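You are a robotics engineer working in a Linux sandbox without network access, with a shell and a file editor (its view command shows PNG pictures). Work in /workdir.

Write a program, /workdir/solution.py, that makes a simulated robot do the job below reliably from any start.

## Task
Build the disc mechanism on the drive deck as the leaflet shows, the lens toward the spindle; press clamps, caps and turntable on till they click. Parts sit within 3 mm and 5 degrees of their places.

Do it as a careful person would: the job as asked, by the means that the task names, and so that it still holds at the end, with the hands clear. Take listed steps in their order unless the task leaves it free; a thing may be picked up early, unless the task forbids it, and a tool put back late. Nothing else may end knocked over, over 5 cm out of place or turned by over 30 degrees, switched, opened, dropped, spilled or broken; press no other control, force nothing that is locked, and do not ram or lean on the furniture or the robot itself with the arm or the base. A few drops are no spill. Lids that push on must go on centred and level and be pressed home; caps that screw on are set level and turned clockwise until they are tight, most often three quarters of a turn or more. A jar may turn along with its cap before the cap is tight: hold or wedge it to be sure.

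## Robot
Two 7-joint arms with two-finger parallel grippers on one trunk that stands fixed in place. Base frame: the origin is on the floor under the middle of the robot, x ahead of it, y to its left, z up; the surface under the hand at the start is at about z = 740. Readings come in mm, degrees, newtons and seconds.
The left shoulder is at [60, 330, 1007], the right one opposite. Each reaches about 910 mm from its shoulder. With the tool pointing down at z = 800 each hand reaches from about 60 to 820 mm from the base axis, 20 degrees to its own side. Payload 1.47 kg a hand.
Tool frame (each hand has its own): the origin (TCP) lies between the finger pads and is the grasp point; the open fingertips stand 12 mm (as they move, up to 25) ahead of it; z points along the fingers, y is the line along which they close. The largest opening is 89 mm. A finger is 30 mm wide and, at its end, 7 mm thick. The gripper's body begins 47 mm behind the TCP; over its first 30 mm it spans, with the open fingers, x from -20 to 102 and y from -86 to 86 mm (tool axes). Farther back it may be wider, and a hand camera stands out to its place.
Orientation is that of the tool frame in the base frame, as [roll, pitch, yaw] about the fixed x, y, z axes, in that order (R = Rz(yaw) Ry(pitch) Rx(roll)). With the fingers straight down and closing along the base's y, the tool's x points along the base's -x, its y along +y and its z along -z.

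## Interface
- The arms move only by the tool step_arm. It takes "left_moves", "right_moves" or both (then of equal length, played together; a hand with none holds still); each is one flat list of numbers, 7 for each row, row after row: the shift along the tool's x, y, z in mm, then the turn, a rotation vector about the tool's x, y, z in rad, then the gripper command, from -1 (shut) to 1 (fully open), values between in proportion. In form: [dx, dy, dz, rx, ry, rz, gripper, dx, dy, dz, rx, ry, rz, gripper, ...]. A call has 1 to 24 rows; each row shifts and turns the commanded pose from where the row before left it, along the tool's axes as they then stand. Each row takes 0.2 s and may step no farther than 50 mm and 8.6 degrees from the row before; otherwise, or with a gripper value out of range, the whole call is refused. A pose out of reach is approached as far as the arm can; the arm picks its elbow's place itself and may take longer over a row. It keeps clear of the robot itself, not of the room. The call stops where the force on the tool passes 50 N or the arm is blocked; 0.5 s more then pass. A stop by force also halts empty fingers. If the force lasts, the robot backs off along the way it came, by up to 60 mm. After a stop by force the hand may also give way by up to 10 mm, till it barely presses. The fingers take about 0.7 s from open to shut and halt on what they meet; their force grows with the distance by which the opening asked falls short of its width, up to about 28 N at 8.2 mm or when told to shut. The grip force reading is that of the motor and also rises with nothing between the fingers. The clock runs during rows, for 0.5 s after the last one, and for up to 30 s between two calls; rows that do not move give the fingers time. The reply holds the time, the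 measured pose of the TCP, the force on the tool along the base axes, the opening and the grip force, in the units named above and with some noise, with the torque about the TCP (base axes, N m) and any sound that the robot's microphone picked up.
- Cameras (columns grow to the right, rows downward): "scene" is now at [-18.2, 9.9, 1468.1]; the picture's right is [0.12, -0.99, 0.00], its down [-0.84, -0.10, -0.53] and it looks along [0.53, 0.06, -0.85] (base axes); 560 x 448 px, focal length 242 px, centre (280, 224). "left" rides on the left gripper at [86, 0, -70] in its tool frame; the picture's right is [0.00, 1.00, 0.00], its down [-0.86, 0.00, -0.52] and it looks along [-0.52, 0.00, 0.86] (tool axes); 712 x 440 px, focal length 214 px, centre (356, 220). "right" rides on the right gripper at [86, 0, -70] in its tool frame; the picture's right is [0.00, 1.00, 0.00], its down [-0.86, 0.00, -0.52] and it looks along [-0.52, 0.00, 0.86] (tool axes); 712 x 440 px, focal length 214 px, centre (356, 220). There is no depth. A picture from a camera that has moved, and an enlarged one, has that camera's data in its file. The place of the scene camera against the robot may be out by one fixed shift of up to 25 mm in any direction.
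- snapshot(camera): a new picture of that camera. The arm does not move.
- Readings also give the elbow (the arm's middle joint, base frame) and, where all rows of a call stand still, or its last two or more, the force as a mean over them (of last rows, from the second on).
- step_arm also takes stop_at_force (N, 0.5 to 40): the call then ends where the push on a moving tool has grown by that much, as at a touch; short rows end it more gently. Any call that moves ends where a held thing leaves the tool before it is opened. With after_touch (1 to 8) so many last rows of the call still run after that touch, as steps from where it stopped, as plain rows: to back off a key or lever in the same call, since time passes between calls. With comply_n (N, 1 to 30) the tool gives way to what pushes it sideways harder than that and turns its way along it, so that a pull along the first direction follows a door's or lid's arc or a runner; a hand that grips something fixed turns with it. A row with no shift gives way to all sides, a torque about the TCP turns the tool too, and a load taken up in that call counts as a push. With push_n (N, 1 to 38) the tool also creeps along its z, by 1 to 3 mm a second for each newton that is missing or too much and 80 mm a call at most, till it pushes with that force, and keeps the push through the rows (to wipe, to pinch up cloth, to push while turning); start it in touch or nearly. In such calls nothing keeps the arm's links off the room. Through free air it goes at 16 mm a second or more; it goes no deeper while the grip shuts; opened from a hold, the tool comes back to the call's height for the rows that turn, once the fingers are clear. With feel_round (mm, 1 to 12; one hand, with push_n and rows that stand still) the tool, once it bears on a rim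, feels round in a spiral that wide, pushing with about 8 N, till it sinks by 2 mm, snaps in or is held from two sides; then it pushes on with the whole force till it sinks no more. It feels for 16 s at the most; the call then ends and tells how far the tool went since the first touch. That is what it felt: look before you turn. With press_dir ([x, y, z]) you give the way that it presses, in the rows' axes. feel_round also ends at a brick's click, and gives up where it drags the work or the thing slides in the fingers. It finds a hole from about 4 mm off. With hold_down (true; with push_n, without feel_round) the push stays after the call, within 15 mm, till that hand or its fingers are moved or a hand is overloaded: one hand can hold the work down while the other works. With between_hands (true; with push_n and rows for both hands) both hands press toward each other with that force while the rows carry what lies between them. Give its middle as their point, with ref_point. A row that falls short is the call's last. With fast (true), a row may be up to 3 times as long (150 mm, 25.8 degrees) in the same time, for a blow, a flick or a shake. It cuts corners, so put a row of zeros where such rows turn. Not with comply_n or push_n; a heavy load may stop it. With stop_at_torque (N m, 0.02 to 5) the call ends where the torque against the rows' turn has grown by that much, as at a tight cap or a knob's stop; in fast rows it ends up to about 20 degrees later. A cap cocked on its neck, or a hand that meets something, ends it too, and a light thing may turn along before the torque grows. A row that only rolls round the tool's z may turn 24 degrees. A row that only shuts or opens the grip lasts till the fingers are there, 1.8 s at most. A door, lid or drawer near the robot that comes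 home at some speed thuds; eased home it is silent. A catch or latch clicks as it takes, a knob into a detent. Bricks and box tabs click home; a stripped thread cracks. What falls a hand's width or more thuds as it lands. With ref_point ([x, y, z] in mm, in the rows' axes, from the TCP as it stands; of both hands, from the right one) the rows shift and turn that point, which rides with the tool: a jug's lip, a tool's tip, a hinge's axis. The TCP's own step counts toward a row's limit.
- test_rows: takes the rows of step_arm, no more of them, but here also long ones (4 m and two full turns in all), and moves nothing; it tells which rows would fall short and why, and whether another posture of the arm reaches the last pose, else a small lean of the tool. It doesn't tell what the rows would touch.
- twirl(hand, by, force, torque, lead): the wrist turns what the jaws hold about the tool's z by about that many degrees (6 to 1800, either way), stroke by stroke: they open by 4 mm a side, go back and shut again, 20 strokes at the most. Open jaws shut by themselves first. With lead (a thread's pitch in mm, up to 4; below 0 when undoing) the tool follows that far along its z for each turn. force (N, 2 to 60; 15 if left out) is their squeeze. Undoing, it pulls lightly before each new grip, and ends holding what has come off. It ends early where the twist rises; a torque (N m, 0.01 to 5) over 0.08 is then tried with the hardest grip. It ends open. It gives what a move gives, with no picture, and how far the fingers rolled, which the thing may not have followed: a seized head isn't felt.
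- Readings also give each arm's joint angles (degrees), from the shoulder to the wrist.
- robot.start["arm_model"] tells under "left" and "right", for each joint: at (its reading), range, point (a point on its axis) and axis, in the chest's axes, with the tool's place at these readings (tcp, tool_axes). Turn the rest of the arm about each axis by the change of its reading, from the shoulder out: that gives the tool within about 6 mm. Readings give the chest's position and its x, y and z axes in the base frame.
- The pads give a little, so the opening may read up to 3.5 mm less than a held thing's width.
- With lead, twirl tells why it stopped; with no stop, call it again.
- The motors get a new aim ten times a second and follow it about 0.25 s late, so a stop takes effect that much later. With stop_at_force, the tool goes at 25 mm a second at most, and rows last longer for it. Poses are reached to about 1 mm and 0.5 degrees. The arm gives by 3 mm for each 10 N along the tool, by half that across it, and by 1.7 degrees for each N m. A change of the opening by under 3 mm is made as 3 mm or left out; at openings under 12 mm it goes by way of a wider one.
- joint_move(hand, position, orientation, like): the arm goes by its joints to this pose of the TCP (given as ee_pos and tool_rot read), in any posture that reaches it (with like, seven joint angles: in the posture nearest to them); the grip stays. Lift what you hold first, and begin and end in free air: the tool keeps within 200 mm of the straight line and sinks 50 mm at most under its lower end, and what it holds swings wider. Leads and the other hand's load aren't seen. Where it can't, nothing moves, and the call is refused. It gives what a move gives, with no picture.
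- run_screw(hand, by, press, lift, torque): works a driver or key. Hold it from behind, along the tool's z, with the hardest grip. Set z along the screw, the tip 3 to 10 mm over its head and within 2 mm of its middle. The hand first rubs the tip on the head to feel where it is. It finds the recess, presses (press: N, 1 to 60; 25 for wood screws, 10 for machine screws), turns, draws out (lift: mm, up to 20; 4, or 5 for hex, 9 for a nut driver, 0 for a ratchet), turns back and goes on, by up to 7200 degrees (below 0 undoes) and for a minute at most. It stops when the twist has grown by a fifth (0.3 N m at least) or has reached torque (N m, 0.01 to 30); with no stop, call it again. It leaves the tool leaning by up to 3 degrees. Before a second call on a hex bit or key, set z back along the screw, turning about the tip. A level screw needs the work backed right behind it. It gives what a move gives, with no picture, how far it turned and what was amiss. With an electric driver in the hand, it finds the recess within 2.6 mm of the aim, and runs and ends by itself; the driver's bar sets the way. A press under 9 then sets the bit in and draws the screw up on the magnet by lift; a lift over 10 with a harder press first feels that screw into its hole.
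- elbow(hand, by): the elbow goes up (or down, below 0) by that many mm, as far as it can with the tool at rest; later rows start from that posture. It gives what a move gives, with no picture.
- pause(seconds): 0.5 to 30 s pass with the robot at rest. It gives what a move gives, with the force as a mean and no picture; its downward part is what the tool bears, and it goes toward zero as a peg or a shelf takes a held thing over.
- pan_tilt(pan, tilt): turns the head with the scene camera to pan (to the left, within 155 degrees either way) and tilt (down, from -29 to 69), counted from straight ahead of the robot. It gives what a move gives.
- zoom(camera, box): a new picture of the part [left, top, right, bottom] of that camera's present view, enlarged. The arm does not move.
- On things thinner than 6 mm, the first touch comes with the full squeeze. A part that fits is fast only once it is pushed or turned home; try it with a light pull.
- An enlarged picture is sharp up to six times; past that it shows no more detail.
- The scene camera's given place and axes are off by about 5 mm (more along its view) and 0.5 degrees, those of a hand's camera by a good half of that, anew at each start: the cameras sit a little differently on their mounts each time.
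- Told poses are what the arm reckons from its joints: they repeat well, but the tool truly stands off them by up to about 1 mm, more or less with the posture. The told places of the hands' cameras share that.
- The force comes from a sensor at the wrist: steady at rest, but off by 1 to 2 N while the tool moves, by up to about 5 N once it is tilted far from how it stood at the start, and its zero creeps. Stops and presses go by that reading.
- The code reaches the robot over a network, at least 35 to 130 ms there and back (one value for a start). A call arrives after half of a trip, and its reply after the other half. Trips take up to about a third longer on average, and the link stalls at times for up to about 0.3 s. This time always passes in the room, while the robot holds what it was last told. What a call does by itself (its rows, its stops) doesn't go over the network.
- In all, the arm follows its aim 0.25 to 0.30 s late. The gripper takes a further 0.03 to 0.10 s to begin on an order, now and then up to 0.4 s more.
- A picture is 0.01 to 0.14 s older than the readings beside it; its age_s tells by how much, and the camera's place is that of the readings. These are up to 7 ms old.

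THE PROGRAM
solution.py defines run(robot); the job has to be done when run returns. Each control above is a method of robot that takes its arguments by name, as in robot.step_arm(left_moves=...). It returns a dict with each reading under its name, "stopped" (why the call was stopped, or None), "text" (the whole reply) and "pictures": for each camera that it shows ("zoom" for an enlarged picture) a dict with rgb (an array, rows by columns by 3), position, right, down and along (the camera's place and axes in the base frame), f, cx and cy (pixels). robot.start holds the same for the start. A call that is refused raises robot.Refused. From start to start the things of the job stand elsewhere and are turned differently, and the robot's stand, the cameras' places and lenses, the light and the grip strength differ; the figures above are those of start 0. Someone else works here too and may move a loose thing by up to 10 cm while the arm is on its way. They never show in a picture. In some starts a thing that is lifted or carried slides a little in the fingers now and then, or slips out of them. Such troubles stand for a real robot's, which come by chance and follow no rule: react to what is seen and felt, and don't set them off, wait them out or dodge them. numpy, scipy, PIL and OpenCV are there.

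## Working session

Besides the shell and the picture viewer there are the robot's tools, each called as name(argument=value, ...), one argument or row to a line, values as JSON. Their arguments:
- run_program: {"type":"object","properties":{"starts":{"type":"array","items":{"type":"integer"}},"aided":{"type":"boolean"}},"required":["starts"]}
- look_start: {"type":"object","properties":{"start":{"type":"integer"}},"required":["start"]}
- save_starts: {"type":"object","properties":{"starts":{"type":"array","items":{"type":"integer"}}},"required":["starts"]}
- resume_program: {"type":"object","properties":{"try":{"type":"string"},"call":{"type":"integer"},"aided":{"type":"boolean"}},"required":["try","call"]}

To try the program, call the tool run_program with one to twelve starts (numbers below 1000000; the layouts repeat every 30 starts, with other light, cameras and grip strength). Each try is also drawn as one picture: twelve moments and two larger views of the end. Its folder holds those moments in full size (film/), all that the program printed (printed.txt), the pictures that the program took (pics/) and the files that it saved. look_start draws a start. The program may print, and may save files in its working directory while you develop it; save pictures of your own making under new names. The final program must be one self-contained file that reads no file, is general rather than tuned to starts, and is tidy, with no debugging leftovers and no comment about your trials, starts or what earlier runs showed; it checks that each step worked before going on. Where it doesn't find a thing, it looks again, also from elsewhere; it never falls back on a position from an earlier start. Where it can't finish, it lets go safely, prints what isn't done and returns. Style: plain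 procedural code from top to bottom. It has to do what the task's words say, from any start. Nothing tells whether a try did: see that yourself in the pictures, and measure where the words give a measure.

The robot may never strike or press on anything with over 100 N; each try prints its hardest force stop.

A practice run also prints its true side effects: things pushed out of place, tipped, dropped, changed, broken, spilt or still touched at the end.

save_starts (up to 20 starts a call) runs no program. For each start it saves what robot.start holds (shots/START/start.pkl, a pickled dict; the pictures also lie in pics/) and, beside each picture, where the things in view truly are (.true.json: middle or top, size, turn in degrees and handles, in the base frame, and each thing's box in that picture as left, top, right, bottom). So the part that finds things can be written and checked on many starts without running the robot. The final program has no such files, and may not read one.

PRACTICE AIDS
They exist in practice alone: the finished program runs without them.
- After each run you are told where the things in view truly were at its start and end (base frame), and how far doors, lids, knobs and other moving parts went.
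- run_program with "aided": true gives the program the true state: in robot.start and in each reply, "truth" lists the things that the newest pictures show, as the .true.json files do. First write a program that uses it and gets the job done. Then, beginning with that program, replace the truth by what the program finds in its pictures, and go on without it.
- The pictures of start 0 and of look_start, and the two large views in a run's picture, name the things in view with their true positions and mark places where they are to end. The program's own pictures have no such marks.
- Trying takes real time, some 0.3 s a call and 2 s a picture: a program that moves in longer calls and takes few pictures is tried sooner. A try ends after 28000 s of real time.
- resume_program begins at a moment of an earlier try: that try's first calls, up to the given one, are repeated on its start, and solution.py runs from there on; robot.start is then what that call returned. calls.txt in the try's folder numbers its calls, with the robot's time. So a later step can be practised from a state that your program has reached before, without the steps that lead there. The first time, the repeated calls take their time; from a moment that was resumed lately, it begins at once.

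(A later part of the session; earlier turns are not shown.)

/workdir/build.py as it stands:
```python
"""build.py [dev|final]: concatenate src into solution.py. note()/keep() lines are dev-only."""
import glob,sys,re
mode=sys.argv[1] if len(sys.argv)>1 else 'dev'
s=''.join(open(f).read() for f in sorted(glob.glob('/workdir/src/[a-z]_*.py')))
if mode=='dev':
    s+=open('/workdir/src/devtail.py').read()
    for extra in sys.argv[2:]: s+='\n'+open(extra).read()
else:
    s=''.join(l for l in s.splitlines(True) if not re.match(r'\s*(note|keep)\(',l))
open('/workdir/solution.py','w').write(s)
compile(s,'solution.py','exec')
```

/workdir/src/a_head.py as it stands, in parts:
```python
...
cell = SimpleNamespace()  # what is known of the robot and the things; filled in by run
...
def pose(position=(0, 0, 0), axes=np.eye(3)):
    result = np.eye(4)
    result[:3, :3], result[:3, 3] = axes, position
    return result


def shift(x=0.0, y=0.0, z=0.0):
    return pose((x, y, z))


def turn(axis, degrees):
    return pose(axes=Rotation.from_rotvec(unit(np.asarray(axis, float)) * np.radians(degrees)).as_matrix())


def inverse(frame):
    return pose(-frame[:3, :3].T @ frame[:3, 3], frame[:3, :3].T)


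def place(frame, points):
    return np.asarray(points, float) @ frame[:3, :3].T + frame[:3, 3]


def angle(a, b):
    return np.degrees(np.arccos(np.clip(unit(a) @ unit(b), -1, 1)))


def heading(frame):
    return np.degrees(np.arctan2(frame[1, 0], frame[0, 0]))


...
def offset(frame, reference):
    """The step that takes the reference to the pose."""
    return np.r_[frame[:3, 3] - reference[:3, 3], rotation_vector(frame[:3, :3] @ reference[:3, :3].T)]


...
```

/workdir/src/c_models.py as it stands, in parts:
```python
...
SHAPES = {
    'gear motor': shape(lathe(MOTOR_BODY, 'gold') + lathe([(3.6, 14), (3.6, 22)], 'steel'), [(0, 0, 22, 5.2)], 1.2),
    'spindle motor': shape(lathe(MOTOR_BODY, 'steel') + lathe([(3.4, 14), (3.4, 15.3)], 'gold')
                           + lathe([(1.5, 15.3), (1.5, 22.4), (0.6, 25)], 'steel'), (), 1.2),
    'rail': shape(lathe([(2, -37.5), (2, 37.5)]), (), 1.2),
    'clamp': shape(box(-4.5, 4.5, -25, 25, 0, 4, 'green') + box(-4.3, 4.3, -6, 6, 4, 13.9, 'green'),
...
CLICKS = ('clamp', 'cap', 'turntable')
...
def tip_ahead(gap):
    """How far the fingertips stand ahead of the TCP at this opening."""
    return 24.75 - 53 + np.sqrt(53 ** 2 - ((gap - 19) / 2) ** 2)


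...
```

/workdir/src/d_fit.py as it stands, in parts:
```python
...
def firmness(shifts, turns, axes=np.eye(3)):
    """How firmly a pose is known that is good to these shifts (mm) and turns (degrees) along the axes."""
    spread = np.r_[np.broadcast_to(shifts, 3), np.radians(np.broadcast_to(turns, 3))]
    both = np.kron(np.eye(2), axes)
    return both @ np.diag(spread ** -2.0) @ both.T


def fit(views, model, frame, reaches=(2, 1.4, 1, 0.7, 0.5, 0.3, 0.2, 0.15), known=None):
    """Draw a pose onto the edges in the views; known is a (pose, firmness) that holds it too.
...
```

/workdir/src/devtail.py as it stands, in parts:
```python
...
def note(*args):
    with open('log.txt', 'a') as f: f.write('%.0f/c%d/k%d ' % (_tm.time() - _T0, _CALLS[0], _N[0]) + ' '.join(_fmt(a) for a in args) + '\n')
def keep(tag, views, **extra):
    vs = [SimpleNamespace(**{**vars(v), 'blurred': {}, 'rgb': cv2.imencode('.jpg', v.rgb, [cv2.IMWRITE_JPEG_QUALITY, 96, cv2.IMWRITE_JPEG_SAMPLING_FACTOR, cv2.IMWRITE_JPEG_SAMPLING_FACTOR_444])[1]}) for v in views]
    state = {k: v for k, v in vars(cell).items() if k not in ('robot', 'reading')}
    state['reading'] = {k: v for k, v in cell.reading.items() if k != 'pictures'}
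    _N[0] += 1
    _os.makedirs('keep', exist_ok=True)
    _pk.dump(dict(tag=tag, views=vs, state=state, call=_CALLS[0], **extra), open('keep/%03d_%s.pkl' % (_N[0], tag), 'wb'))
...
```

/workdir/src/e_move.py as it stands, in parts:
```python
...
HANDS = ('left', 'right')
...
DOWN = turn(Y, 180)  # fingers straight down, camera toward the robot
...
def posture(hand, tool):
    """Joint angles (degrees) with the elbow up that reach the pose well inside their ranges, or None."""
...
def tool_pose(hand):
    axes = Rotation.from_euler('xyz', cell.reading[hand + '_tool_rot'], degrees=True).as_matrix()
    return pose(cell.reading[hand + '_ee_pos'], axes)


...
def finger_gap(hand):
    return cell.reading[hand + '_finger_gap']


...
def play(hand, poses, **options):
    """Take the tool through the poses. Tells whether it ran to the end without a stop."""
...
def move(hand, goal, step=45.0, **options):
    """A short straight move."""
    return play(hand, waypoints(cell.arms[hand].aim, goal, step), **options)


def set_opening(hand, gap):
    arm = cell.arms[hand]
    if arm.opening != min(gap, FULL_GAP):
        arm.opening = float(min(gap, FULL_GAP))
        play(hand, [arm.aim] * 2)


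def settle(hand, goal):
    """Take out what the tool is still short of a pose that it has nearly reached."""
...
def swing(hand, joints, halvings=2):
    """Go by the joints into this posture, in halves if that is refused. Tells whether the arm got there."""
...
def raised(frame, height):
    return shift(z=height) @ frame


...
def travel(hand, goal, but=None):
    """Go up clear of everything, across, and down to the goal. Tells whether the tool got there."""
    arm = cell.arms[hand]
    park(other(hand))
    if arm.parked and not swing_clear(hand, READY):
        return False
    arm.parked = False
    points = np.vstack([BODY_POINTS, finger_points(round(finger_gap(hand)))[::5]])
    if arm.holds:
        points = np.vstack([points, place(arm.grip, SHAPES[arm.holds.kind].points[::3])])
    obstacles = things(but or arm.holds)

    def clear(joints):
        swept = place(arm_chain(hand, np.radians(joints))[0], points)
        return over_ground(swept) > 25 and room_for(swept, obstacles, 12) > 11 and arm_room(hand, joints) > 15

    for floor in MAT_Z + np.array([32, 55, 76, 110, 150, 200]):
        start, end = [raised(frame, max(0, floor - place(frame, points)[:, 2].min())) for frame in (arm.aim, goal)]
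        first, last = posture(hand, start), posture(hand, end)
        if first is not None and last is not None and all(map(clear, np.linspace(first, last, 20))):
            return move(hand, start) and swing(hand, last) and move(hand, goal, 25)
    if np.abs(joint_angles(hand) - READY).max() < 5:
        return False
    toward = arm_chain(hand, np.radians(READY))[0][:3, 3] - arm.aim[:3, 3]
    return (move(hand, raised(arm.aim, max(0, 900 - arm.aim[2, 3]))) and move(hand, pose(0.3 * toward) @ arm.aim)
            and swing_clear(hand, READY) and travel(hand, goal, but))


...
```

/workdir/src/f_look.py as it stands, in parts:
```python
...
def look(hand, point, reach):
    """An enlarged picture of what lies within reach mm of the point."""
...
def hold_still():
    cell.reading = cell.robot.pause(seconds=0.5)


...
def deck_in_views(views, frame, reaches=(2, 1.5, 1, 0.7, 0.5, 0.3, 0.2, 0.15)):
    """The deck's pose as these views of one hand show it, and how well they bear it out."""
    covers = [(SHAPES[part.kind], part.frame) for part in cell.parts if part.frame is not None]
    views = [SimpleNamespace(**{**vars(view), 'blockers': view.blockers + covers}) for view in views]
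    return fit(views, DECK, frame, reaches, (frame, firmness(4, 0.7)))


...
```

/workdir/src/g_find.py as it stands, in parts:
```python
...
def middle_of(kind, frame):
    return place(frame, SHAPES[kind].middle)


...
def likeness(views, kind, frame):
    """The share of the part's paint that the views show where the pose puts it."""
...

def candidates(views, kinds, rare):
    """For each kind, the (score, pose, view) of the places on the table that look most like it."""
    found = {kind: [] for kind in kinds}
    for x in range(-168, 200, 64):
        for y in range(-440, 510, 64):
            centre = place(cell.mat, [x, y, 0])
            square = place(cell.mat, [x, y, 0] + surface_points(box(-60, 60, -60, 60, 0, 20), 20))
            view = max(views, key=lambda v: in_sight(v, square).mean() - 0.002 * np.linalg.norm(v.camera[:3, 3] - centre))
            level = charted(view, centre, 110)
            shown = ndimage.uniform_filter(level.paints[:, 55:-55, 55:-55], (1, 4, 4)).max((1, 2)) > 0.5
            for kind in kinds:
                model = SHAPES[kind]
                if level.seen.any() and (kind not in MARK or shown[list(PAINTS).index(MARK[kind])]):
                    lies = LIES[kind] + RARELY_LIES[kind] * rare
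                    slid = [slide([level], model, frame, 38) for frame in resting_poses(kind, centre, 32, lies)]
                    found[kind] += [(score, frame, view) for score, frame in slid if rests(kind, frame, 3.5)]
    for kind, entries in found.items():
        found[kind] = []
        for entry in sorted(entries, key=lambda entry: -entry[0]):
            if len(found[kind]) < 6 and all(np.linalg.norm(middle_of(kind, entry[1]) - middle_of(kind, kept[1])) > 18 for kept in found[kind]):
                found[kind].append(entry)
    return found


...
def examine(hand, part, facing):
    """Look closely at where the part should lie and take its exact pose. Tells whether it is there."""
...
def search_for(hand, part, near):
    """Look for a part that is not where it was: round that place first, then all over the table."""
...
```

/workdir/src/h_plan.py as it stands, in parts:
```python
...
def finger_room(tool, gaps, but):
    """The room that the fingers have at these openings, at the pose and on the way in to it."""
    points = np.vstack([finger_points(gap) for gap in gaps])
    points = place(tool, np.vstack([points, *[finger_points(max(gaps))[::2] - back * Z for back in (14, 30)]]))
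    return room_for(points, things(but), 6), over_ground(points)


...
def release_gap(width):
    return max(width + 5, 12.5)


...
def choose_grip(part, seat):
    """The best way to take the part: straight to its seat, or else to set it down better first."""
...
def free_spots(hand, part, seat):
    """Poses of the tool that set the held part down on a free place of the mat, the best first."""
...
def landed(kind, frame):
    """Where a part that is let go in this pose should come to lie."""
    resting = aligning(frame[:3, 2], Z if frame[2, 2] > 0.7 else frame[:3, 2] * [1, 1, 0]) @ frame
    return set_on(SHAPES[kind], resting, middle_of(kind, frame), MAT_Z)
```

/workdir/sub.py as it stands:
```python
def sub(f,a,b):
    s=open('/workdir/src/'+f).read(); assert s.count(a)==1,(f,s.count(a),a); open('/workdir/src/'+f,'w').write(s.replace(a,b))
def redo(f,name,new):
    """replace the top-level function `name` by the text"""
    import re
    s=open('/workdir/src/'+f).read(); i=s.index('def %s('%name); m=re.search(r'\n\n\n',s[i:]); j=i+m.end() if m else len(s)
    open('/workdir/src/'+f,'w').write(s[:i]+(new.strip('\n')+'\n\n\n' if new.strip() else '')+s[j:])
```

```bash
cd /workdir && cat > src/i_handle.py <<'E'
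# ---------------------------------------------------------------- handling the parts

def still_held(hand):
    arm = cell.arms[hand]
    return max(arm.width - 4.5, 0.7) < finger_gap(hand) < arm.width + 3


def push_on(hand):
    """The force against the tool along its z."""
    return -np.array(cell.reading[hand + '_force']) @ tool_pose(hand)[:3, 2]


def let_go(hand, gap):
    """Open the fingers and draw them back."""
    arm = cell.arms[hand]
    set_opening(hand, gap)
    arm.holds = None
    move(hand, arm.aim @ shift(z=-30), 10)


def take(part, plan):
    """Come down on the part, grip it and lift it. Tells whether it is in the fingers."""
    hand, arm, model = plan.hand, cell.arms[plan.hand], SHAPES[part.kind]
    set_opening(hand, plan.opening)
    if not travel(hand, part.frame @ plan.tool @ shift(z=-30)):
        note('no way to the part')
        return False
    hold_still()
    view = look(hand, middle_of(part.kind, part.frame), model.radius + 8)
    frame, support = fit([view], model, part.frame, (1.4, 1, 0.7, 0.5, 0.3), (part.frame, firmness((1.5, 1.5, 0.05), 0.3)))
    note('last look', support, offset(frame, part.frame))
    keep('last', [view], kind=part.kind, frame=frame)
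    if support < 0.3:
        return False
    part.frame = pose(frame[:3, 3], part.frame[:3, :3])
    goal = part.frame @ plan.tool
    settle(hand, goal @ shift(z=-20))
    unloaded = push_on(hand)
    move(hand, arm.aim @ shift(z=20), 5, stop_at_force=6)
    note('down', offset(tool_pose(hand), goal), cell.reading[hand + '_force'])
    if place(inverse(tool_pose(hand)), goal[:3, 3])[2] > 1.8:
        move(hand, arm.aim @ shift(z=-30))
        return False
    for _ in range(6 * (part.kind == 'rail')):  # a rail is caught only with the fingertips on the ground
        if push_on(hand) - unloaded < 3:
            move(hand, arm.aim @ shift(z=0.8))
    arm.grip = pose(place(inverse(tool_pose(hand)), goal[:3, 3]) * [1, 0, 1]) @ inverse(plan.tool)
    arm.holds, arm.width = part, plan.width
    set_opening(hand, 0)
    note('gripped', finger_gap(hand), cell.reading[hand + '_finger_force'], cell.reading[hand + '_force'])
    if still_held(hand) and move(hand, raised(arm.aim, 20), 7) and still_held(hand):
        return True
    let_go(hand, plan.opening)
    return False


def set_down(hand, part, seat):
    """Stand the held part on a free place of the mat."""
    arm = cell.arms[hand]
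    for _, tool in zip(range(8), free_spots(hand, part, seat)):
        note('set down', tool, posture(hand, tool))
        if travel(hand, raised(tool, 15)):
            move(hand, raised(tool, -3), 3, stop_at_force=3)
            note('touch', offset(tool_pose(hand), tool), cell.reading[hand + '_force'])
        if not still_held(hand) or np.linalg.norm(offset(tool_pose(hand), tool)[:3]) < 8:
            break
    move(hand, raised(arm.aim, 0.7))
    part.frame = landed(part.kind, tool_pose(hand) @ arm.grip)
    set_opening(hand, max(arm.width + 12, 16))
    arm.holds = None
    move(hand, raised(arm.aim, 35), 10)


def sight_in_hand(hand, part):
    """Measure how the part sits in the fingers, where it may have slid. Tells whether it was made out."""
    arm, model, tool = cell.arms[hand], SHAPES[part.kind], tool_pose(hand)
    view = look(hand, middle_of(part.kind, tool @ arm.grip), model.radius + 12)
    pad = shift(z=tip_ahead(arm.width) - 4)
    found = []
    for x, z, pitch in ((0, 0, 0), (0, 4, 0), (0, -4, 0), (4, 0, 0), (-4, 0, 0), (0, 0, 12), (0, 0, -12)):
        guess = tool @ shift(x, 0, z) @ pad @ turn(Y, pitch) @ inverse(pad) @ arm.grip
        frame, support = fit([view], model, guess, known=(guess, firmness((2, 0.05, 0.7), (0.1, 3, 0.1), tool[:3, :3])))
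        found.append((support + 0.05 * (not found), frame))
    support, frame = max(found, key=lambda entry: entry[0])
    note('in hand', [entry[0] for entry in found], offset(inverse(tool) @ frame, arm.grip))
    keep('held', [view], kind=part.kind, frame=frame)
    if support > 0.35:
        arm.grip = inverse(tool) @ frame
    part.frame = tool @ arm.grip
    return support > 0.35


def sight_deck(hand, point):
    """Pictures of the deck, closest round the point, and its pose in them; None if it is not there."""
    views = [look(hand, point, 45), look(hand, place(cell.deck, 20 * Z), 125)]
    deck, support = deck_in_views(views, cell.deck)
    note('deck', support, offset(deck, cell.deck))
    keep('deck', views, deck=deck)
    return views, deck if support > 0.45 else None


def line_up(hand, part, home, entry):
    """Bring the held part just over its place on the deck. Gives the tool's pose with the part home, or None."""
    arm = cell.arms[hand]
    hold_still()
    if not still_held(hand) or not sight_in_hand(hand, part):
        return None
    deck = sight_deck(hand, place(cell.deck, home[:3, 3]))[1]
    if deck is None:
        return None
    goal = deck @ home @ inverse(arm.grip)
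    if angle(goal[:3, 2], -Z) > 12 or finger_room(goal, (arm.width,), part)[0] < -0.5:
        return None
    return goal if settle(hand, raised(goal, entry + 2.5)) else None


def lower(hand, goal):
    """Lower the held part onto its seat. Gives how far over it the part stays."""
    arm = cell.arms[hand]
    for _ in range(2):
        height = tool_pose(hand)[2, 3] - goal[2, 3]
        if height > 2 and still_held(hand):
            move(hand, raised(arm.aim, -height - 3), 3, stop_at_force=12)
            note('lowered', offset(tool_pose(hand), goal), cell.reading[hand + '_force'])
    return tool_pose(hand)[2, 3] - goal[2, 3]


def press(hand, forces):
    """Push harder and harder till it clicks, and ease off."""
    arm = cell.arms[hand]
    for force in forces:
        if not cell.clicked:
            play(hand, [arm.aim] * 5, push_n=force)
            note('pressed', force, tool_pose(hand)[2, 3], cell.reading[hand + '_force'], cell.clicked)
            note('after', hold_still(), tool_pose(hand)[2, 3], cell.reading[hand + '_force'])
    arm.aim = tool_pose(hand)


def press_on_top(hand, part):
    """Press the part home with the tips of the shut fingers."""
    arm = cell.arms[hand]
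    top = place(part.frame, SHAPES[part.kind].high * Z)
    set_opening(hand, 0)
    settle(hand, pose(top + (tip_ahead(0) + 9) * Z) @ turn(Z, heading(arm.aim) + 180) @ DOWN)
    move(hand, raised(arm.aim, -11), 3, stop_at_force=5)
    press(hand, (26, 38))
    move(hand, raised(arm.aim, 30), 10)
    set_opening(hand, 30)


def sits(hand, part, home):
    """Look whether the part sits in its place on the deck."""
    hold_still()
    views, deck = sight_deck(hand, place(cell.deck, home[:3, 3]))
    if deck is None:
        return False
    frame, support = fit(views, SHAPES[part.kind], deck @ home, (1.4, 1, 0.7, 0.5, 0.3), (deck @ home, firmness(0.5, 1)))
    error = offset(frame, deck @ home)
    note('sits', support, likeness(views, part.kind, frame), error)
    keep('placed', views[:1], kind=part.kind, frame=frame)
    return support > 0.35 and np.linalg.norm(error[:3]) < 2.5 and np.linalg.norm(error[3:]) < np.radians(4)


def set_in(hand, part, home, entry):
    """Carry the held part to its place, lower it, press it if it clicks, and let go. Tells whether it sits."""
    arm = cell.arms[hand]
    cell.clicked = False
    if not travel(hand, raised(cell.deck @ home, entry + 8) @ inverse(arm.grip)):
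        note('no way to the seat')
        return False
    for _ in range(3):
        goal = line_up(hand, part, home, entry)
        if goal is None:
            return False
        height = lower(hand, goal)
        if height < (entry - 2 if part.kind in CLICKS else 2.5):
            break
        move(hand, raised(arm.aim, entry + 9 - height), 5)
    else:
        return False
    if part.kind in CLICKS and still_held(hand):
        press(hand, (15, 24))
    let_go(hand, release_gap(arm.width))
    part.frame = cell.deck @ home
    if part.kind in CLICKS and not cell.clicked:
        press_on_top(hand, part)
    return sits(hand, part, home) and (cell.clicked or part.kind not in CLICKS)


def nearest_hand(position):
    return HANDS[int(position[1] < 0)]


def assemble(kind, seat, entry):
    """Find a part of this kind and put it in its seat, trying anew after a mishap. Tells whether it sits."""
    for _ in range(10):
        loose = [part for part in cell.parts if part.kind == kind and part.seat is None]
        part = min(loose, key=lambda part: (part.frame is None, len(part.failed) > 2))
        if part.frame is None:
            search_for(HANDS[0], part, None)
        if part.frame is None:
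            return False
        plan = choose_grip(part, seat)
        hand, facing = (plan.hand, part.frame @ plan.tool) if plan else (nearest_hand(part.frame[:3, 3]), DOWN)
        if not examine(hand, part, facing):
            search_for(hand, part, part.frame[:3, 3])
            continue
        plan = choose_grip(part, seat)
        if plan is None:
            note('no plan')
            continue
        note('plan', plan.hand, plan.cost, plan.opening, plan.home is not None, part.frame @ plan.tool)
        arm, tried = cell.arms[plan.hand], (plan.hand, part.frame @ plan.tool)
        if not take(part, plan):
            part.failed.append(tried)
            continue
        if plan.home is not None:
            if set_in(plan.hand, part, inverse(cell.deck) @ plan.home, entry):
                part.seat = seat
                return True
            part.failed.append(tried)
        if arm.holds and still_held(plan.hand):
            set_down(plan.hand, part, seat)
        elif arm.holds:
            note('LOST', tool_pose(plan.hand))
            part.frame, arm.holds = landed(kind, tool_pose(plan.hand) @ arm.grip), None
    return False


E
python3 - <<'E'
from sub import *
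sub('e_move.py',"return move(hand, start) and swing(hand, last) and move(hand, goal, 25)","return move(hand, start) and swing(hand, last) and move(hand, goal, 25, stop_at_force=15)")
E
python3 build.py dev; export OMP_NUM_THREADS=1 OPENBLAS_NUM_THREADS=1; rm v/parts*.pkl; (python3 t4.py 7 8 10 > v/o1.txt &  python3 t4.py 11 13 18 > v/o2.txt; wait; cat v/o1.txt v/o2.txt)
```

```text
7 38s gear r7; gear r7; spin r7; rail r5; rail r5; clam r23 t30 d0.0>(169) r5; clam r24 t30 d0.0>(13) r5; pick r5; crea l5; oran l6; whit l4; blue r8; cap l6; cap l5; turn l17 t0 d0.0>(48) l4
8 43s gear l8; gear r9; spin l8; rail r6; rail r4; clam l25 t30 d0.0>(43) r5; clam r24 t30 d0.0>(133) r5; pick r4; crea l5; oran r11; whit l5; blue l5; cap l5; cap r6; turn l18 t0 d0.0>(68) l5
10 28s gear l12; gear l7; spin l7; rail r21 t0 d0.0>(93) l5; rail r23 t0 d0.0>(29) r5; clam r33 t41 d3.7>(131) r6; clam NONE; pick r4; crea l5; oran l6; whit l4; blue l5; cap l5; cap l5; turn l4
11 62s gear r7; gear r16 t0 d0.0>NOSPOT NONE; spin r7; rail r5; rail r4; clam r23 t30 d0.0>(18) r5; clam r24 t30 d0.0>(21) r5; pick r5; crea l6; oran l6; whit l8; blue l5; cap l5; cap l9; turn r6
13 46s gear r8; gear r7; spin r7; rail r5; rail r5; clam NONE; clam r30 t62 d0.0>NOSPOT NONE; pick r4; crea r4; oran r7; whit l5; blue l5; cap r5; cap l6; turn l4
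18 69s gear r7; gear r27 t35 d1.2>(191) r7; spin r7; rail r5; rail r4; clam r23 t30 d0.0>(26) r5; clam r23 t30 d0.0>(26) r5; pick r9; crea l5; oran l7; whit l4; blue l5; cap l47 t105 d5.2>NOSPOT NONE; cap l5; turn l4
```

run_program(
  starts=[1,2,3,4],
)

```text
start 1: the program ran to its end; ended at 891 s after 727 calls; force stops 0; side effects: none; picture: runs/017_start1/film.png
truly, at the start (base frame, mm): drive deck middle [535.0, 37.0, 777.0], turned -11.0 degrees; silver spindle motor middle [459.0, -156.0, 760.0], turned 27.0 degrees; gold gear motor middle [695.0, -318.0, 759.0], turned -9.0 degrees; gold gear motor middle [577.0, -191.0, 759.0], turned 148.0 degrees; large cream gear middle [397.0, 427.0, 747.0], turned -155.0 degrees; white gear middle [435.0, 226.0, 755.0], turned -36.0 degrees; orange gear middle [355.0, 291.0, 755.0], turned 111.0 degrees; small blue gear middle [480.0, 455.0, 747.0], turned 159.0 degrees; steel guide rail middle [638.0, -385.0, 747.0], turned -99.0 degrees; steel guide rail middle [755.0, -226.0, 750.0], turned 28.0 degrees; laser pickup middle [522.0, -265.0, 757.0], turned 43.0 degrees; red gear cap middle [368.0, 233.0, 754.0], turned 154.0 degrees; red gear cap middle [543.0, 191.0, 754.0], turned -21.0 degrees; green rail clamp middle [541.0, -345.0, 752.0], turned -36.0 degrees; green rail clamp middle [620.0, -132.0, 752.0], turned 148.0 degrees; black turntable middle [594.0, 338.0, 755.0], turned 2.0 degrees
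truly, at the end (base frame, mm): drive deck middle [535.0, 37.0, 777.0], turned -11.0 degrees; silver spindle motor middle [536.0, 27.0, 780.0], turned -13.0 degrees; gold gear motor middle [628.0, 58.0, 779.0], turned -50.0 degrees; gold gear motor middle [441.0, 9.0, 779.0], turned 152.0 degrees; large cream gear middle [466.0, 57.0, 791.0], turned 149.0 degrees; white gear middle [603.0, 63.0, 791.0], turned -47.0 degrees; orange gear middle [461.0, 13.0, 791.0], turned 101.0 degrees; small blue gear middle [504.0, 74.0, 791.0], turned 164.0 degrees; steel guide rail middle [593.0, -4.0, 780.0], turned -11.0 degrees; steel guide rail middle [601.0, 35.0, 780.0], turned -11.0 degrees; laser pickup middle [596.0, 16.0, 783.0], turned -11.0 degrees; red gear cap middle [466.0, 57.0, 805.0], turned 122.0 degrees; red gear cap middle [603.0, 63.0, 805.0], turned -40.0 degrees; green rail clamp middle [563.0, 22.0, 789.0], turned 169.0 degrees; green rail clamp middle [630.0, 9.0, 789.0], turned -11.0 degrees; black turntable middle [536.0, 27.0, 791.0], turned -16.0 degrees

start 2: the program ran to its end; ended at 1365 s after 930 calls; force stops 0; side effects: none; picture: runs/017_start2/film.png
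truly, at the start (base frame, mm): drive deck middle [577.0, 49.0, 777.0], turned 100.0 degrees; silver spindle motor middle [501.0, -205.0, 760.0], turned -129.0 degrees; gold gear motor middle [489.0, -380.0, 755.0], turned 143.0 degrees; gold gear motor middle [453.0, -254.0, 759.0], turned 21.0 degrees; large cream gear middle [463.0, 199.0, 755.0], turned 155.0 degrees; white gear middle [312.0, 36.0, 753.0], turned -161.0 degrees; orange gear middle [338.0, 370.0, 755.0], turned -142.0 degrees; small blue gear middle [311.0, 265.0, 755.0], turned -152.0 degrees; steel guide rail middle [526.0, -140.0, 750.0], turned 46.0 degrees; steel guide rail middle [655.0, -258.0, 750.0], turned 78.0 degrees; laser pickup middle [406.0, -189.0, 757.0], turned -70.0 degrees; red gear cap middle [502.0, 373.0, 754.0], turned -144.0 degrees; red gear cap middle [322.0, 184.0, 754.0], turned 156.0 degrees; green rail clamp middle [431.0, -326.0, 752.0], turned -98.0 degrees; green rail clamp middle [572.0, -295.0, 752.0], turned -6.0 degrees; black turntable middle [431.0, 397.0, 753.0], turned 51.0 degrees
truly, at the end (base frame, mm): drive deck middle [578.0, 49.0, 777.0], turned 100.0 degrees; silver spindle motor middle [587.0, 53.0, 780.0], turned -164.0 degrees; gold gear motor middle [637.0, -30.0, 779.0], turned 147.0 degrees; gold gear motor middle [525.0, 128.0, 779.0], turned -11.0 degrees; large cream gear middle [584.0, -23.0, 791.0], turned 135.0 degrees; white gear middle [529.0, 103.0, 791.0], turned -76.0 degrees; orange gear middle [626.0, -12.0, 791.0], turned 150.0 degrees; small blue gear middle [554.0, 6.0, 791.0], turned 113.0 degrees; steel guide rail middle [556.0, 110.0, 780.0], turned 100.0 degrees; laser pickup middle [577.0, 113.0, 783.0], turned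 100.0 degrees; red gear cap middle [529.0, 103.0, 805.0], turned -175.0 degrees; red gear cap middle [583.0, -23.0, 805.0], turned 121.0 degrees; green rail clamp middle [570.0, 147.0, 789.0], turned 100.0 degrees; green rail clamp middle [582.0, 80.0, 789.0], turned 100.0 degrees; black turntable middle [587.0, 53.0, 791.0], turned -85.0 degrees; pale grey work mat middle [488.0, 16.0, 750.0], turned -79.0 degrees

start 3: the program ran to its end; ended at 1287 s after 1011 calls; force stops 0; side effects: none; picture: runs/017_start3/film.png
truly, at the start (base frame, mm): drive deck middle [490.0, 187.0, 777.0], turned 5.0 degrees; silver spindle motor middle [483.0, -6.0, 760.0], turned -140.0 degrees; gold gear motor middle [558.0, 31.0, 759.0], turned 17.0 degrees; gold gear motor middle [382.0, -197.0, 755.0], turned -37.0 degrees; large cream gear middle [288.0, 554.0, 747.0], turned -53.0 degrees; white gear middle [468.0, 447.0, 755.0], turned -165.0 degrees; orange gear middle [346.0, 453.0, 755.0], turned -165.0 degrees; small blue gear middle [400.0, 481.0, 755.0], turned 80.0 degrees; steel guide rail middle [540.0, -239.0, 750.0], turned -18.0 degrees; steel guide rail middle [600.0, 1.0, 750.0], turned 98.0 degrees; laser pickup middle [459.0, 41.0, 757.0], turned -76.0 degrees; red gear cap middle [413.0, 424.0, 754.0], turned 161.0 degrees; red gear cap middle [281.0, 281.0, 746.0], turned 141.0 degrees; green rail clamp middle [427.0, -128.0, 752.0], turned 176.0 degrees; green rail clamp middle [406.0, 2.0, 752.0], turned 20.0 degrees; black turntable middle [391.0, 374.0, 755.0], turned 41.0 degrees
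truly, at the end (base frame, mm): drive deck middle [490.0, 187.0, 777.0], turned 5.0 degrees; silver spindle motor middle [493.0, 177.0, 780.0], turned -91.0 degrees; gold gear motor middle [406.0, 134.0, 779.0], turned 22.0 degrees; gold gear motor middle [573.0, 232.0, 779.0], turned 76.0 degrees; large cream gear middle [418.0, 187.0, 791.0], turned -123.0 degrees; white gear middle [548.0, 230.0, 791.0], turned 171.0 degrees; orange gear middle [425.0, 143.0, 791.0], turned 169.0 degrees; small blue gear middle [449.0, 214.0, 791.0], turned 85.0 degrees; steel guide rail middle [557.0, 162.0, 780.0], turned 5.0 degrees; laser pickup middle [556.0, 182.0, 783.0], turned 6.0 degrees; red gear cap middle [418.0, 187.0, 805.0], turned 126.0 degrees; red gear cap middle [281.0, 281.0, 746.0], turned 141.0 degrees; green rail clamp middle [589.0, 185.0, 789.0], turned 5.0 degrees; green rail clamp middle [521.0, 179.0, 789.0], turned -175.0 degrees; black turntable middle [391.0, 374.0, 755.0], turned 41.0 degrees; pale grey work mat middle [483.0, 136.0, 750.0], turned -78.0 degrees

start 4: the program ran to its end; ended at 821 s after 599 calls; force stops 0; side effects: none; picture: runs/017_start4/film.png
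truly, at the start (base frame, mm): drive deck middle [482.0, 95.0, 777.0], turned -3.0 degrees; silver spindle motor middle [422.0, -274.0, 760.0], turned 3.0 degrees; gold gear motor middle [363.0, -299.0, 759.0], turned -176.0 degrees; gold gear motor middle [533.0, -303.0, 759.0], turned -171.0 degrees; large cream gear middle [486.0, 241.0, 755.0], turned 152.0 degrees; white gear middle [389.0, 349.0, 755.0], turned -77.0 degrees; orange gear middle [391.0, 422.0, 755.0], turned 113.0 degrees; small blue gear middle [472.0, 419.0, 755.0], turned -77.0 degrees; steel guide rail middle [497.0, -35.0, 750.0], turned -161.0 degrees; steel guide rail middle [562.0, -40.0, 750.0], turned 162.0 degrees; laser pickup middle [419.0, -37.0, 757.0], turned -145.0 degrees; red gear cap middle [517.0, 434.0, 754.0], turned 2.0 degrees; red gear cap middle [312.0, 371.0, 754.0], turned 49.0 degrees; green rail clamp middle [430.0, -186.0, 752.0], turned -168.0 degrees; green rail clamp middle [475.0, -283.0, 752.0], turned 24.0 degrees; black turntable middle [318.0, 332.0, 755.0], turned 106.0 degrees
truly, at the end (base frame, mm): drive deck middle [481.0, 96.0, 777.0], turned -2.0 degrees; silver spindle motor middle [483.0, 86.0, 780.0], turned -15.0 degrees; gold gear motor middle [392.0, 54.0, 779.0], turned -86.0 degrees; gold gear motor middle [569.0, 131.0, 779.0], turned 158.0 degrees; large cream gear middle [486.0, 241.0, 755.0], turned 152.0 degrees; white gear middle [389.0, 349.0, 755.0], turned -77.0 degrees; orange gear middle [391.0, 422.0, 755.0], turned 113.0 degrees; small blue gear middle [473.0, 419.0, 755.0], turned -77.0 degrees; steel guide rail middle [541.0, 64.0, 782.0], turned 178.0 degrees; steel guide rail middle [545.0, 104.0, 780.0], turned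 178.0 degrees; laser pickup middle [420.0, -37.0, 757.0], turned -145.0 degrees; red gear cap middle [518.0, 434.0, 754.0], turned 2.0 degrees; red gear cap middle [312.0, 371.0, 754.0], turned 49.0 degrees; green rail clamp middle [511.0, 85.0, 791.0], turned 178.0 degrees; green rail clamp middle [527.0, -53.0, 755.0], turned -90.0 degrees; black turntable middle [318.0, 332.0, 755.0], turned 106.0 degrees
```

```bash
cd /workdir && cat > summ.py <<'E'
"""summ.py RUN [START..]: condensed log: one line per step, only anomalies in detail"""
import sys,glob,re
n=int(sys.argv[1])
for d in sorted(glob.glob('runs/%03d_start*'%n),key=lambda d:int(d.split('start')[1])):
    if sys.argv[2:] and d.split('start')[1] not in sys.argv[2:]: continue
    out=[];cur=''
    for l in open(d+'/log.txt'):
        w=l.split(); t=' '.join(w[1:])
        if w[1]=='STEP': out.append('%s:%s%s'%(w[2][:4],cur,'' if w[-1]=='True' else ' FAIL')); cur=''
        for k,c in [('examine','e'),('searched','S'),('no plan','N'),('no way','W'),('last look','l'),('gripped','g'),('touch','d'),('in hand','h'),('lowered','v'),('pressed','p'),('sits','s'),('LOST','LOST'),('!refused','R'),('tumbled','T'),('deck moved','M'),('nudge','U')]:
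            if t.startswith(k): cur+=c
        if 'left the tool' in t: cur+='!'
        if 'passed its limit' in t or 'blocked' in t: cur+='FORCE'
        if 'heard' in t and 'snap' not in t: cur+='<%s>'%t.split('heard:')[1].strip()[:20]
    print(d[5:],w[0],' '.join(out))
E
python3 summ.py 17; grep -E "pressed|after|snap" runs/017_start1/log.txt | cut -c1-120
```

```text
017_start1 1025/c727/k123 gear:elghvs gear:elghvs spin:elghvvhvvs rail:elghdelghvs rail:elghvs clam:elgRdelghvps clam:elgRdelghvvs pick:elghvs crea:elghvs oran:elghvs whit:elghvs blue:elghvs cap:elghvpps cap:elghvppps turn:elghvpps
017_start2 1738/c930/k145 gear:elghvs gear:elghvvhvvhvvdelghvs spin:elghvs rail:elghvs rail:elghdelghvs clam:elgelgelgelgelgelgelghvps clam:elgRdelghRdelghvs pick:elghvs crea:elghvs oran:elgdelghvs whit:elghvs blue:elghvs cap:elghvps cap:elghvppps turn:elghvpppps
017_start3 1574/c1011/k161 gear:elghvvs gear:elghvvhvvhvvdelghvvhvvhvvdelghvvhvvhvvdelghvvhvvs spin:elghvvhvs rail:elgdelghvs rail:elghdelg!elg!WLOSTelghdelghvvhdelghvs clam:elgRdelghvps clam:elgdelghvpps pick:elghvs crea:elghvs oran:elghvs whit:elghvs blue:elghvs cap:elghvps cap:eNSeNSSSSSSS FAIL
017_start4 1066/c599/k91 gear:elghvvhvvhvvdelghvs gear:elghvvhvs spin:elghvs rail:elghvs rail:elghvs clam:elgeSelgdelghvvppppseSelgelgelghdelghdelghd FAIL
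510/c360/k56   !call 360 step_arm None heard: snap
510/c360/k56 pressed 15 812.90 [-7.10 -4.90 15.00] True
513/c361/k56 after None 812.80 [-7.10 -4.80 14.80]
592/c424/k65   !call 424 step_arm None heard: snap
868/c631/k107 pressed 15 827.10 [-5.50 6.30 15.00] False
871/c632/k107 after None 827.10 [-5.60 6.30 15.00]
876/c633/k107   !call 633 step_arm None heard: snap
876/c633/k107 pressed 24 824.30 [-6.80 7.00 21.60] True
879/c634/k107 after None 824.10 [-6.50 6.70 21.00]
927/c671/k114 pressed 15 826.20 [-7.50 4.50 14.80] False
931/c672/k114 after None 826.20 [-7.40 4.50 15.00]
935/c673/k114 pressed 24 823.50 [-8.20 4.50 20.80] False
939/c674/k114 after None 823.40 [-8.00 4.40 20.70]
955/c683/k114   !call 683 step_arm None heard: snap
955/c683/k114 pressed 26 835.30 [-10.40 6.40 24.70] True
958/c684/k114 after None 835.30 [-10.00 6.00 24.50]
1003/c719/k121 pressed 15 812.90 [-4.50 3.70 14.30] False
1006/c720/k121 after None 812.90 [-4.70 3.80 14.30]
1012/c721/k121   !call 721 step_arm None heard: snap
1012/c721/k121 pressed 24 811.80 [-10.70 7.80 24.30] True
1016/c722/k121 after None 811.80 [-10.40 7.70 24.20]
```

```bash
cd /workdir && cat > step.py <<'E'
"""step.py RUN START INDEX [maxlines]: the log of one step"""
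import sys
n,s,i=map(int,sys.argv[1:4]); k=0; out=[]
for l in open('runs/%03d_start%d/log.txt'%(n,s)):
    w=l.split()
    if k==i and w[1] not in('candidate','flat','after','left','right') and not(w[1]=='deck' and w[2] in('left','right')) and not l.strip().endswith('touch'): out.append(l.split('/',1)[1].rstrip().replace('.00','').replace('0.','.').replace('pose','')[:200] if 0 else l.split('/',1)[1].rstrip()[:190])
    if w[1]=='STEP': k+=1
print('\n'.join(out[:int(sys.argv[4]) if sys.argv[4:] else 999]))
E
python3 step.py 17 3 1 26; echo; python3 step.py 17 1 3 10; echo; python3 step.py 17 2 5 10
```

```text
c119/k16 examine gear motor 7.11 0.70 0.90 pose([386.73 -195.88 745.54] z[-0.49 -0.11 0.87] h-1.8) [-0.56 -0.22 -0.99 | -0.51 3.13 0.11]
c119/k17 plan left 7.82 36 True pose([371.11 -199.41 773.46] z[0.49 0.11 -0.87] h-131.2)
c124/k17 last look 0.84 [-0.12 0.14 -0.02 | 0.09 -0.13 0.03]
c126/k18 down [-0.09 -0.33 0.25 | -0.01 0.07 -0.32] [-0.90 -0.70 0.40]
c127/k18 gripped 23.50 27.60 [-0.20 -0.60 -0.80]
c133/k18 in hand [0.70 0.38 0.58 0.36 0.64 0.49 0.50] [-1.70 0.03 0.08 | 0.04 -0.90 0.00]
c135/k19 deck 0.65 [-0.92 -0.39 0.45 | -0.13 0.14 -0.16]
c137/k20 lowered [-0.17 0.17 3.46 | -0.11 -0.03 0.13] [-0.30 -0.10 -0.30]
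c138/k20 lowered [-0.17 0.27 3.46 | -0.11 -0.03 0.13] [-0.40 -0.10 -0.20]
c141/k20 in hand [0.67 0.53 0.44 0.47 0.53 0.54 0.58] [-0.19 0.03 0.11 | 0.03 -0.41 0.00]
c143/k21 deck 0.67 [-0.85 -0.20 0.29 | -0.13 0.12 -0.17]
c145/k22 lowered [0.10 -0.09 3.76 | 0.09 0.36 0.13] [-0.60 0.00 -0.10]
c146/k22 lowered [0.10 -0.19 3.76 | 0.09 0.36 0.13] [-0.40 0.00 -0.30]
c149/k22 in hand [0.69 0.50 0.57 0.45 0.63 0.53 0.52] [-0.16 0.02 0.08 | 0.01 -0.03 0.00]
c151/k23 deck 0.67 [-0.78 -0.22 0.25 | -0.12 0.15 -0.17]
c156/k24 lowered [0.55 0.08 5.76 | 0.21 -0.14 -0.36] [-0.30 -0.20 0.10]
c157/k24 lowered [0.55 0.18 5.66 | -0.15 -0.42 -0.36] [-0.40 0.10 0.60]
c158/k24 set down pose([556.31 324.94 780.82] z[0.02 -0.00 -1.00] h-0.0) [0.58 21.08 -0.00 123.84 -0.04 33.74 0.62]
c162/k24 touch [0.09 0.16 -0.82 | -0.10 0.05 0.10] [-0.20 -0.20 0.30]
c171/k24 examine gear motor 6.29 0.68 0.60 pose([556.29 324.79 748.20] z[0.01 0.00 1.00] h-0.0) [-0.16 -0.26 0.20 | -0.26 0.36 0.00]
c171/k25 plan left 8.01 36 True pose([556.35 324.86 780.20] z[-0.00 -0.00 -1.00] h0.0)
c174/k25 last look 0.83 [-0.35 -0.12 -0.00 | -0.02 0.11 0.00]
c179/k26 down [-0.10 -0.25 0.11 | 0.00 -0.00 -0.00] [-0.20 -0.30 -0.10]
c180/k26 gripped 23.50 28.10 [-0.30 0.00 0.00]
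c186/k26 in hand [0.68 0.60 0.49 0.43 0.53 0.57 0.48] [-0.47 0.04 0.44 | 0.02 -1.04 0.00]
c188/k27 deck 0.66 [-0.85 -0.28 0.15 | -0.15 0.14 -0.17]

c200/k32 examine rail 5.40 0.63 1.00 pose([754.60 -225.56 749.10] z[0.88 0.47 -0.00] h-153.3) [-1.36 -1.02 -0.80 | -0.05 0.11 0.80]
c200/k33 plan right 4.57 16 True pose([754.45 -225.64 772.61] z[-0.00 0.00 -1.00] h27.6)
c205/k33 last look 0.81 [0.14 -0.09 -0.00 | 0.02 -0.04 -0.00]
c210/k34 down [0.21 -0.07 0.49 | 0.35 0.18 -0.15] [-0.30 -0.20 2.50]
c212/k34 gripped 4.00 25.60 [1.20 -1.30 3.10]
c218/k34 in hand [0.40 0.43 0.27 0.26 0.32 0.22 0.44] [-2.57 -0.02 -0.17 | 0.00 -13.25 -0.03]
c220/k35 deck 0.64 [-0.32 0.04 -0.26 | -0.14 0.09 -0.07]
c220/k36 set down pose([699.94 -20.86 781.38] z[-0.00 -0.00 -1.00] h30.0) [25.77 64.97 0.00 46.81 -0.01 68.22 -4.20]
c224/k36 touch [0.96 -0.14 -2.78 | 0.12 0.19 -0.20] [0.10 -0.30 -0.30]
c234/k36 examine rail 5.76 0.69 1.00 pose([700.91 -21.90 749.36] z[0.87 0.50 0.00] h29.9) [-0.67 -0.44 -0.54 | 0.08 -0.14 -0.04]

c361/k56 examine clamp 6.87 0.72 0.90 pose([578.79 -295.84 752.80] z[-0.98 0.18 0.00] h-104.8) [-0.33 0.34 0.30 | -0.32 0.09 1.82]
c361/k57 plan right 29.31 62 False pose([568.91 -294.05 771.65] z[-0.00 -0.00 -1.00] h-10.2)
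c365/k57 last look 0.95 [-0.24 0.05 -0.00 | -0.00 0.01 -0.02]
c370/k58 down [0.73 -1.00 -1.14 | -0.10 0.02 0.32] [-0.10 0.00 0.20]
c371/k58 gripped 49.90 28.30 [0.00 0.00 0.30]
c381/k58 examine clamp 6.82 0.62 0.86 pose([579.14 -296.27 751.96] z[-0.98 0.18 0.12] h166.1) [-0.58 0.46 -0.54 | 1.83 6.94 1.73]
c381/k59 plan right 27.80 62 False pose([569.29 -294.64 771.90] z[0.00 0.01 -1.00] h-10.3)
c384/k59 last look 0.63 [-0.15 0.09 0.01 | -0.04 -0.23 0.01]
c389/k60 down [0.36 0.45 0.29 | 0.04 -0.01 -0.11] [0.40 0.40 0.20]
c390/k60 gripped 49.90 27.60 [0.40 0.40 0.10]
```

```bash
cd /workdir && python3 step.py 17 3 4 | grep -v "last look\|deck"; sed -n 369,376p runs/017_start2/calls.txt; echo; python3 step.py 17 4 5 | grep -v "deck" | head -34
```

```text
c436/k67 examine rail 4.31 0.77 1.00 pose([600.22 0.84 748.24] z[-0.14 0.99 0.00] h98.4) [-0.96 0.40 -1.67 | 0.05 0.01 -0.98]
c436/k68 plan left 4.16 16 True pose([599.71 0.69 772.61] z[-0.00 -0.00 -1.00] h-82.1)
c446/k69 down [0.13 -0.53 0.59 | -0.20 -0.03 0.19] [-0.20 -0.40 0.20]
c450/k69 gripped 4.10 25.90 [-0.10 -0.70 3.10]
c456/k69 in hand [0.51 0.51 0.38 0.43 0.52 0.47 0.54] [-2.63 -0.01 -0.15 | -0.00 -12.64 0.02]
c458/k71 set down pose([554.48 56.42 781.21] z[-0.00 0.00 -1.00] h-30.0) [28.94 32.09 -0.00 105.24 -0.01 42.67 -1.04]
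c462/k71 touch [-0.18 0.48 -2.71 | 0.14 0.04 -0.00] [-0.30 -0.30 -0.10]
c471/k71 examine rail 6.32 0.67 1.00 pose([553.23 57.12 749.46] z[-0.87 0.50 -0.01] h-30.0) [-0.82 0.33 -0.45 | -0.15 -0.25 0.05]
c471/k72 plan left 5.33 16 True pose([553.25 57.20 772.61] z[-0.00 -0.00 -1.00] h-30.0)
c479/k73 down [0.31 0.13 0.59 | -0.06 -0.31 0.02] [-0.80 0.20 1.80]
c481/k73 gripped 3.60 25.40 [-0.90 0.20 2.90]
c482/k73   !call 482 step_arm stopped in row 3 (left hand): the held thing left the tool
c493/k73 examine rail 7.06 0.45 1.00 pose([554.50 57.38 749.57] z[-0.87 0.50 -0.00] h-30.1) [-0.55 0.21 -0.33 | -0.13 -0.23 0.21]
c493/k74 plan right 4.51 16 True pose([554.49 57.39 772.61] z[-0.00 -0.00 -1.00] h-29.8)
c502/k75 down [0.64 0.40 1.49 | 0.00 -0.00 -0.10] [0.50 -0.50 0.50]
c505/k75 gripped 4.10 25.70 [0.80 -0.10 2.00]
c507/k75   !call 507 step_arm stopped in row 1 (right hand): the held thing left the tool
c507/k75 no way to the seat
c507/k75 LOST pose([553.90 57.20 819.50] z[0.00 -0.00 -1.00] h-29.9)
c513/k75 examine rail 6.67 0.38 1.00 pose([555.03 56.91 749.69] z[-0.87 0.49 -0.02] h-29.5) [0.56 -0.44 -0.21 | -0.45 -0.79 0.42]
c513/k76 plan right 6.31 16 True pose([555.17 56.81 772.62] z[0.00 0.00 -1.00] h150.2)
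c523/k77 down [0.31 0.65 1.59 | 0.16 -0.32 0.08] [0.30 -0.50 1.40]
c525/k77 gripped 4.10 25.90 [0.40 -1.60 3.00]
c531/k77 in hand [0.30 0.23 0.33 0.31 0.21 0.31 0.21] [1.35 0.01 -4.01 | -0.00 -1.39 0.05]
c531/k78 set down pose([551.71 58.00 774.10] z[-0.00 -0.00 -1.00] h30.0) [38.28 43.36 0.00 87.06 -0.00 49.59 8.27]
c535/k78 touch [-0.01 0.00 -0.40 | 0.10 -0.17 -0.10] [0.40 -0.40 0.90]
c544/k78 examine rail 6.03 0.40 1.00 pose([552.52 58.30 749.29] z[0.87 0.50 0.01] h29.9) [-0.65 -0.59 -0.61 | 0.18 -0.31 -0.05]
c544/k79 plan right 7.12 16 True pose([552.54 58.42 772.62] z[-0.00 -0.00 -1.00] h29.6)
c553/k80 down [-0.00 -0.75 1.69 | 0.00 -0.00 -0.01] [0.50 -0.50 1.10]
c556/k80 gripped 4.10 25.90 [0.00 -0.90 2.70]
c562/k80 in hand [0.41 0.33 0.46 0.37 0.35 0.45 0.26] [0.55 0.02 -3.96 | 0.00 0.88 0.03]
c569/k82 lowered [1.23 0.60 3.77 | -0.06 -0.49 -0.12] [-2.40 -4.40 8.90]
c570/k82 lowered [1.33 0.60 3.77 | 0.03 -0.38 -0.12] [-4.90 -7.80 18.30]
c573/k82 in hand [0.49 0.41 0.33 0.46 0.45 0.35 0.38] [-0.60 -0.00 0.04 | -0.00 0.85 -0.00]
c577/k84 set down pose([551.38 57.82 772.21] z[-0.00 -0.00 -1.00] h30.0) [38.28 43.48 0.00 87.19 -0.00 49.33 8.28]
c581/k84 touch [0.02 -0.02 1.79 | 0.09 0.05 -0.00] [0.60 -0.60 0.80]
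c593/k84 examine rail 5.34 0.61 1.00 pose([550.50 57.43 749.35] z[0.87 0.50 -0.01] h-150.1) [-1.14 -0.80 -0.55 | -0.15 0.25 -0.08]
c593/k85 plan left 7.22 16 True pose([550.28 57.44 772.61] z[0.00 -0.00 -1.00] h29.9)
c602/k86 down [0.51 -0.41 0.69 | 0.40 0.11 -0.31] [-0.90 0.10 1.50]
c605/k86 gripped 4.10 25.70 [-0.50 -1.50 2.90]
c611/k86 in hand [0.60 0.47 0.54 0.49 0.50 0.52 0.47] [-0.43 -0.00 -0.01 | -0.00 0.07 -0.02]
c618/k88 lowered [-0.58 -0.77 0.37 | -0.02 -0.25 -0.12] [-7.20 1.40 8.40]
c623/k89 sits 0.56 1.00 [0.02 -0.31 -0.40 | 0.03 -0.30 0.08]
c623/k90 STEP rail True
369 490.6 s step_arm
370 492.0 s step_arm
371 493.9 s step_arm
372 495.1 s step_arm
373 526.0 s step_arm
374 527.3 s step_arm
375 528.8 s step_arm
376 530.1 s joint_move

c326/k54 examine clamp 5.57 0.43 0.94 pose([422.91 -187.26 753.27] z[0.96 0.22 -0.17] h-157.3) [0.08 0.22 0.77 | -4.18 9.30 -2.99]
c326/k55 plan right 25.29 62 False pose([435.89 -183.63 772.58] z[0.01 -0.03 -1.00] h13.2)
c330/k55 last look 0.71 [0.18 0.34 -0.00 | 0.15 0.01 0.08]
c335/k56 down [-0.27 0.39 -0.08 | -0.02 -0.31 -0.35] [-0.10 0.10 0.50]
c336/k56 gripped 0.00 22.40 [0.00 -0.70 1.20]
c347/k56 examine clamp -1.83 0.06 0.02 pose([444.22 -164.93 752.22] z[0.04 -1.00 -0.01] h116.2) [-0.24 -0.60 -0.28 | 0.34 0.17 0.25]
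c352/k58 searched clamp pose([366.53 -209.30 752.50] z[0.96 0.28 0.00] h16.0)
c358/k58 examine clamp 5.63 0.57 0.98 pose([366.16 -209.85 754.19] z[0.96 0.22 -0.18] h-154.2) [-0.38 0.29 1.69 | -4.98 9.69 -2.87]
c358/k59 plan left 25.51 62 False pose([379.08 -205.98 772.94] z[0.01 -0.04 -1.00] h13.3)
c362/k59 last look 0.62 [0.86 0.63 -0.01 | 0.18 0.04 0.12]
c364/k60 down [0.26 -0.14 -0.13 | 0.02 0.21 0.05] [-0.30 0.00 0.00]
c365/k60 gripped 49.90 27.40 [-0.60 0.30 0.10]
c366/k60 set down pose([369.45 -190.91 772.09] z[0.43 -0.75 -0.50] h-60.0) [58.78 47.65 -0.00 128.18 -1.26 -55.83 0.11]
c370/k60 touch [0.25 -0.39 1.11 | -0.09 -0.05 0.00] [-0.70 3.10 -0.70]
c381/k60 examine clamp 7.90 0.63 0.93 pose([375.31 -199.83 747.91] z[-0.00 0.01 1.00] h121.4) [0.06 0.12 -0.09 | -0.46 -0.10 1.37]
c381/k61 plan left 5.69 21 True pose([375.27 -199.81 778.01] z[-0.00 -0.00 -1.00] h-148.6)
c385/k61 last look 0.86 [-0.28 0.13 -0.00 | -0.02 0.06 -0.03]
c387/k62 down [0.21 -0.32 0.09 | 0.10 -0.17 -0.27] [-0.40 -0.10 0.20]
c388/k62 gripped 8.80 28.30 [-0.60 0.10 0.00]
c394/k62 in hand [0.66 0.49 0.39 0.52 0.43 0.46 0.55] [0.21 -0.03 0.09 | -0.01 0.23 -0.05]
c398/k64 lowered [0.24 -0.16 2.96 | -0.58 -0.01 -0.13] [-4.40 1.70 10.20]
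c399/k64 lowered [0.54 -0.06 1.36 | -0.28 -0.12 0.07] [-7.80 5.30 18.50]
c400/k64 pressed 15 813.50 [-5.90 3.70 14.70] False
c402/k64 pressed 24 813.50 [-10.10 6.20 23.90] False
c411/k64 pressed 26 821.60 [-10.80 5.50 27.00] False
c413/k64 pressed 38 821.40 [-15.90 8.50 38.40] False
c419/k65 sits 0.63 0.98 [-0.01 0.04 0.71 | -2.09 0.65 0.67]
c427/k66 examine clamp 2.04 0.31 0.45 pose([508.28 98.78 750.85] z[-0.99 0.05 0.12] h-170.0) [-0.04 0.18 -1.65 | -1.11 6.72 1.13]
c464/k75 searched clamp None
c470/k75 examine clamp 5.82 0.45 0.94 pose([481.48 -280.58 752.82] z[-0.92 -0.39 0.09] h-144.6) [-0.01 -0.06 0.32 | -3.08 4.57 2.87]
c470/k76 plan right 28.27 62 False pose([472.12 -284.10 772.29] z[0.01 -0.02 -1.00] h22.9)
c474/k76 last look 0.70 [0.24 0.20 -0.00 | 0.24 -0.21 0.21]
c479/k77 down [0.13 -1.11 0.11 | -0.04 0.09 -0.42] [-0.30 0.00 0.50]
c480/k77 gripped 49.90 28.50 [-0.40 0.30 0.50]
```

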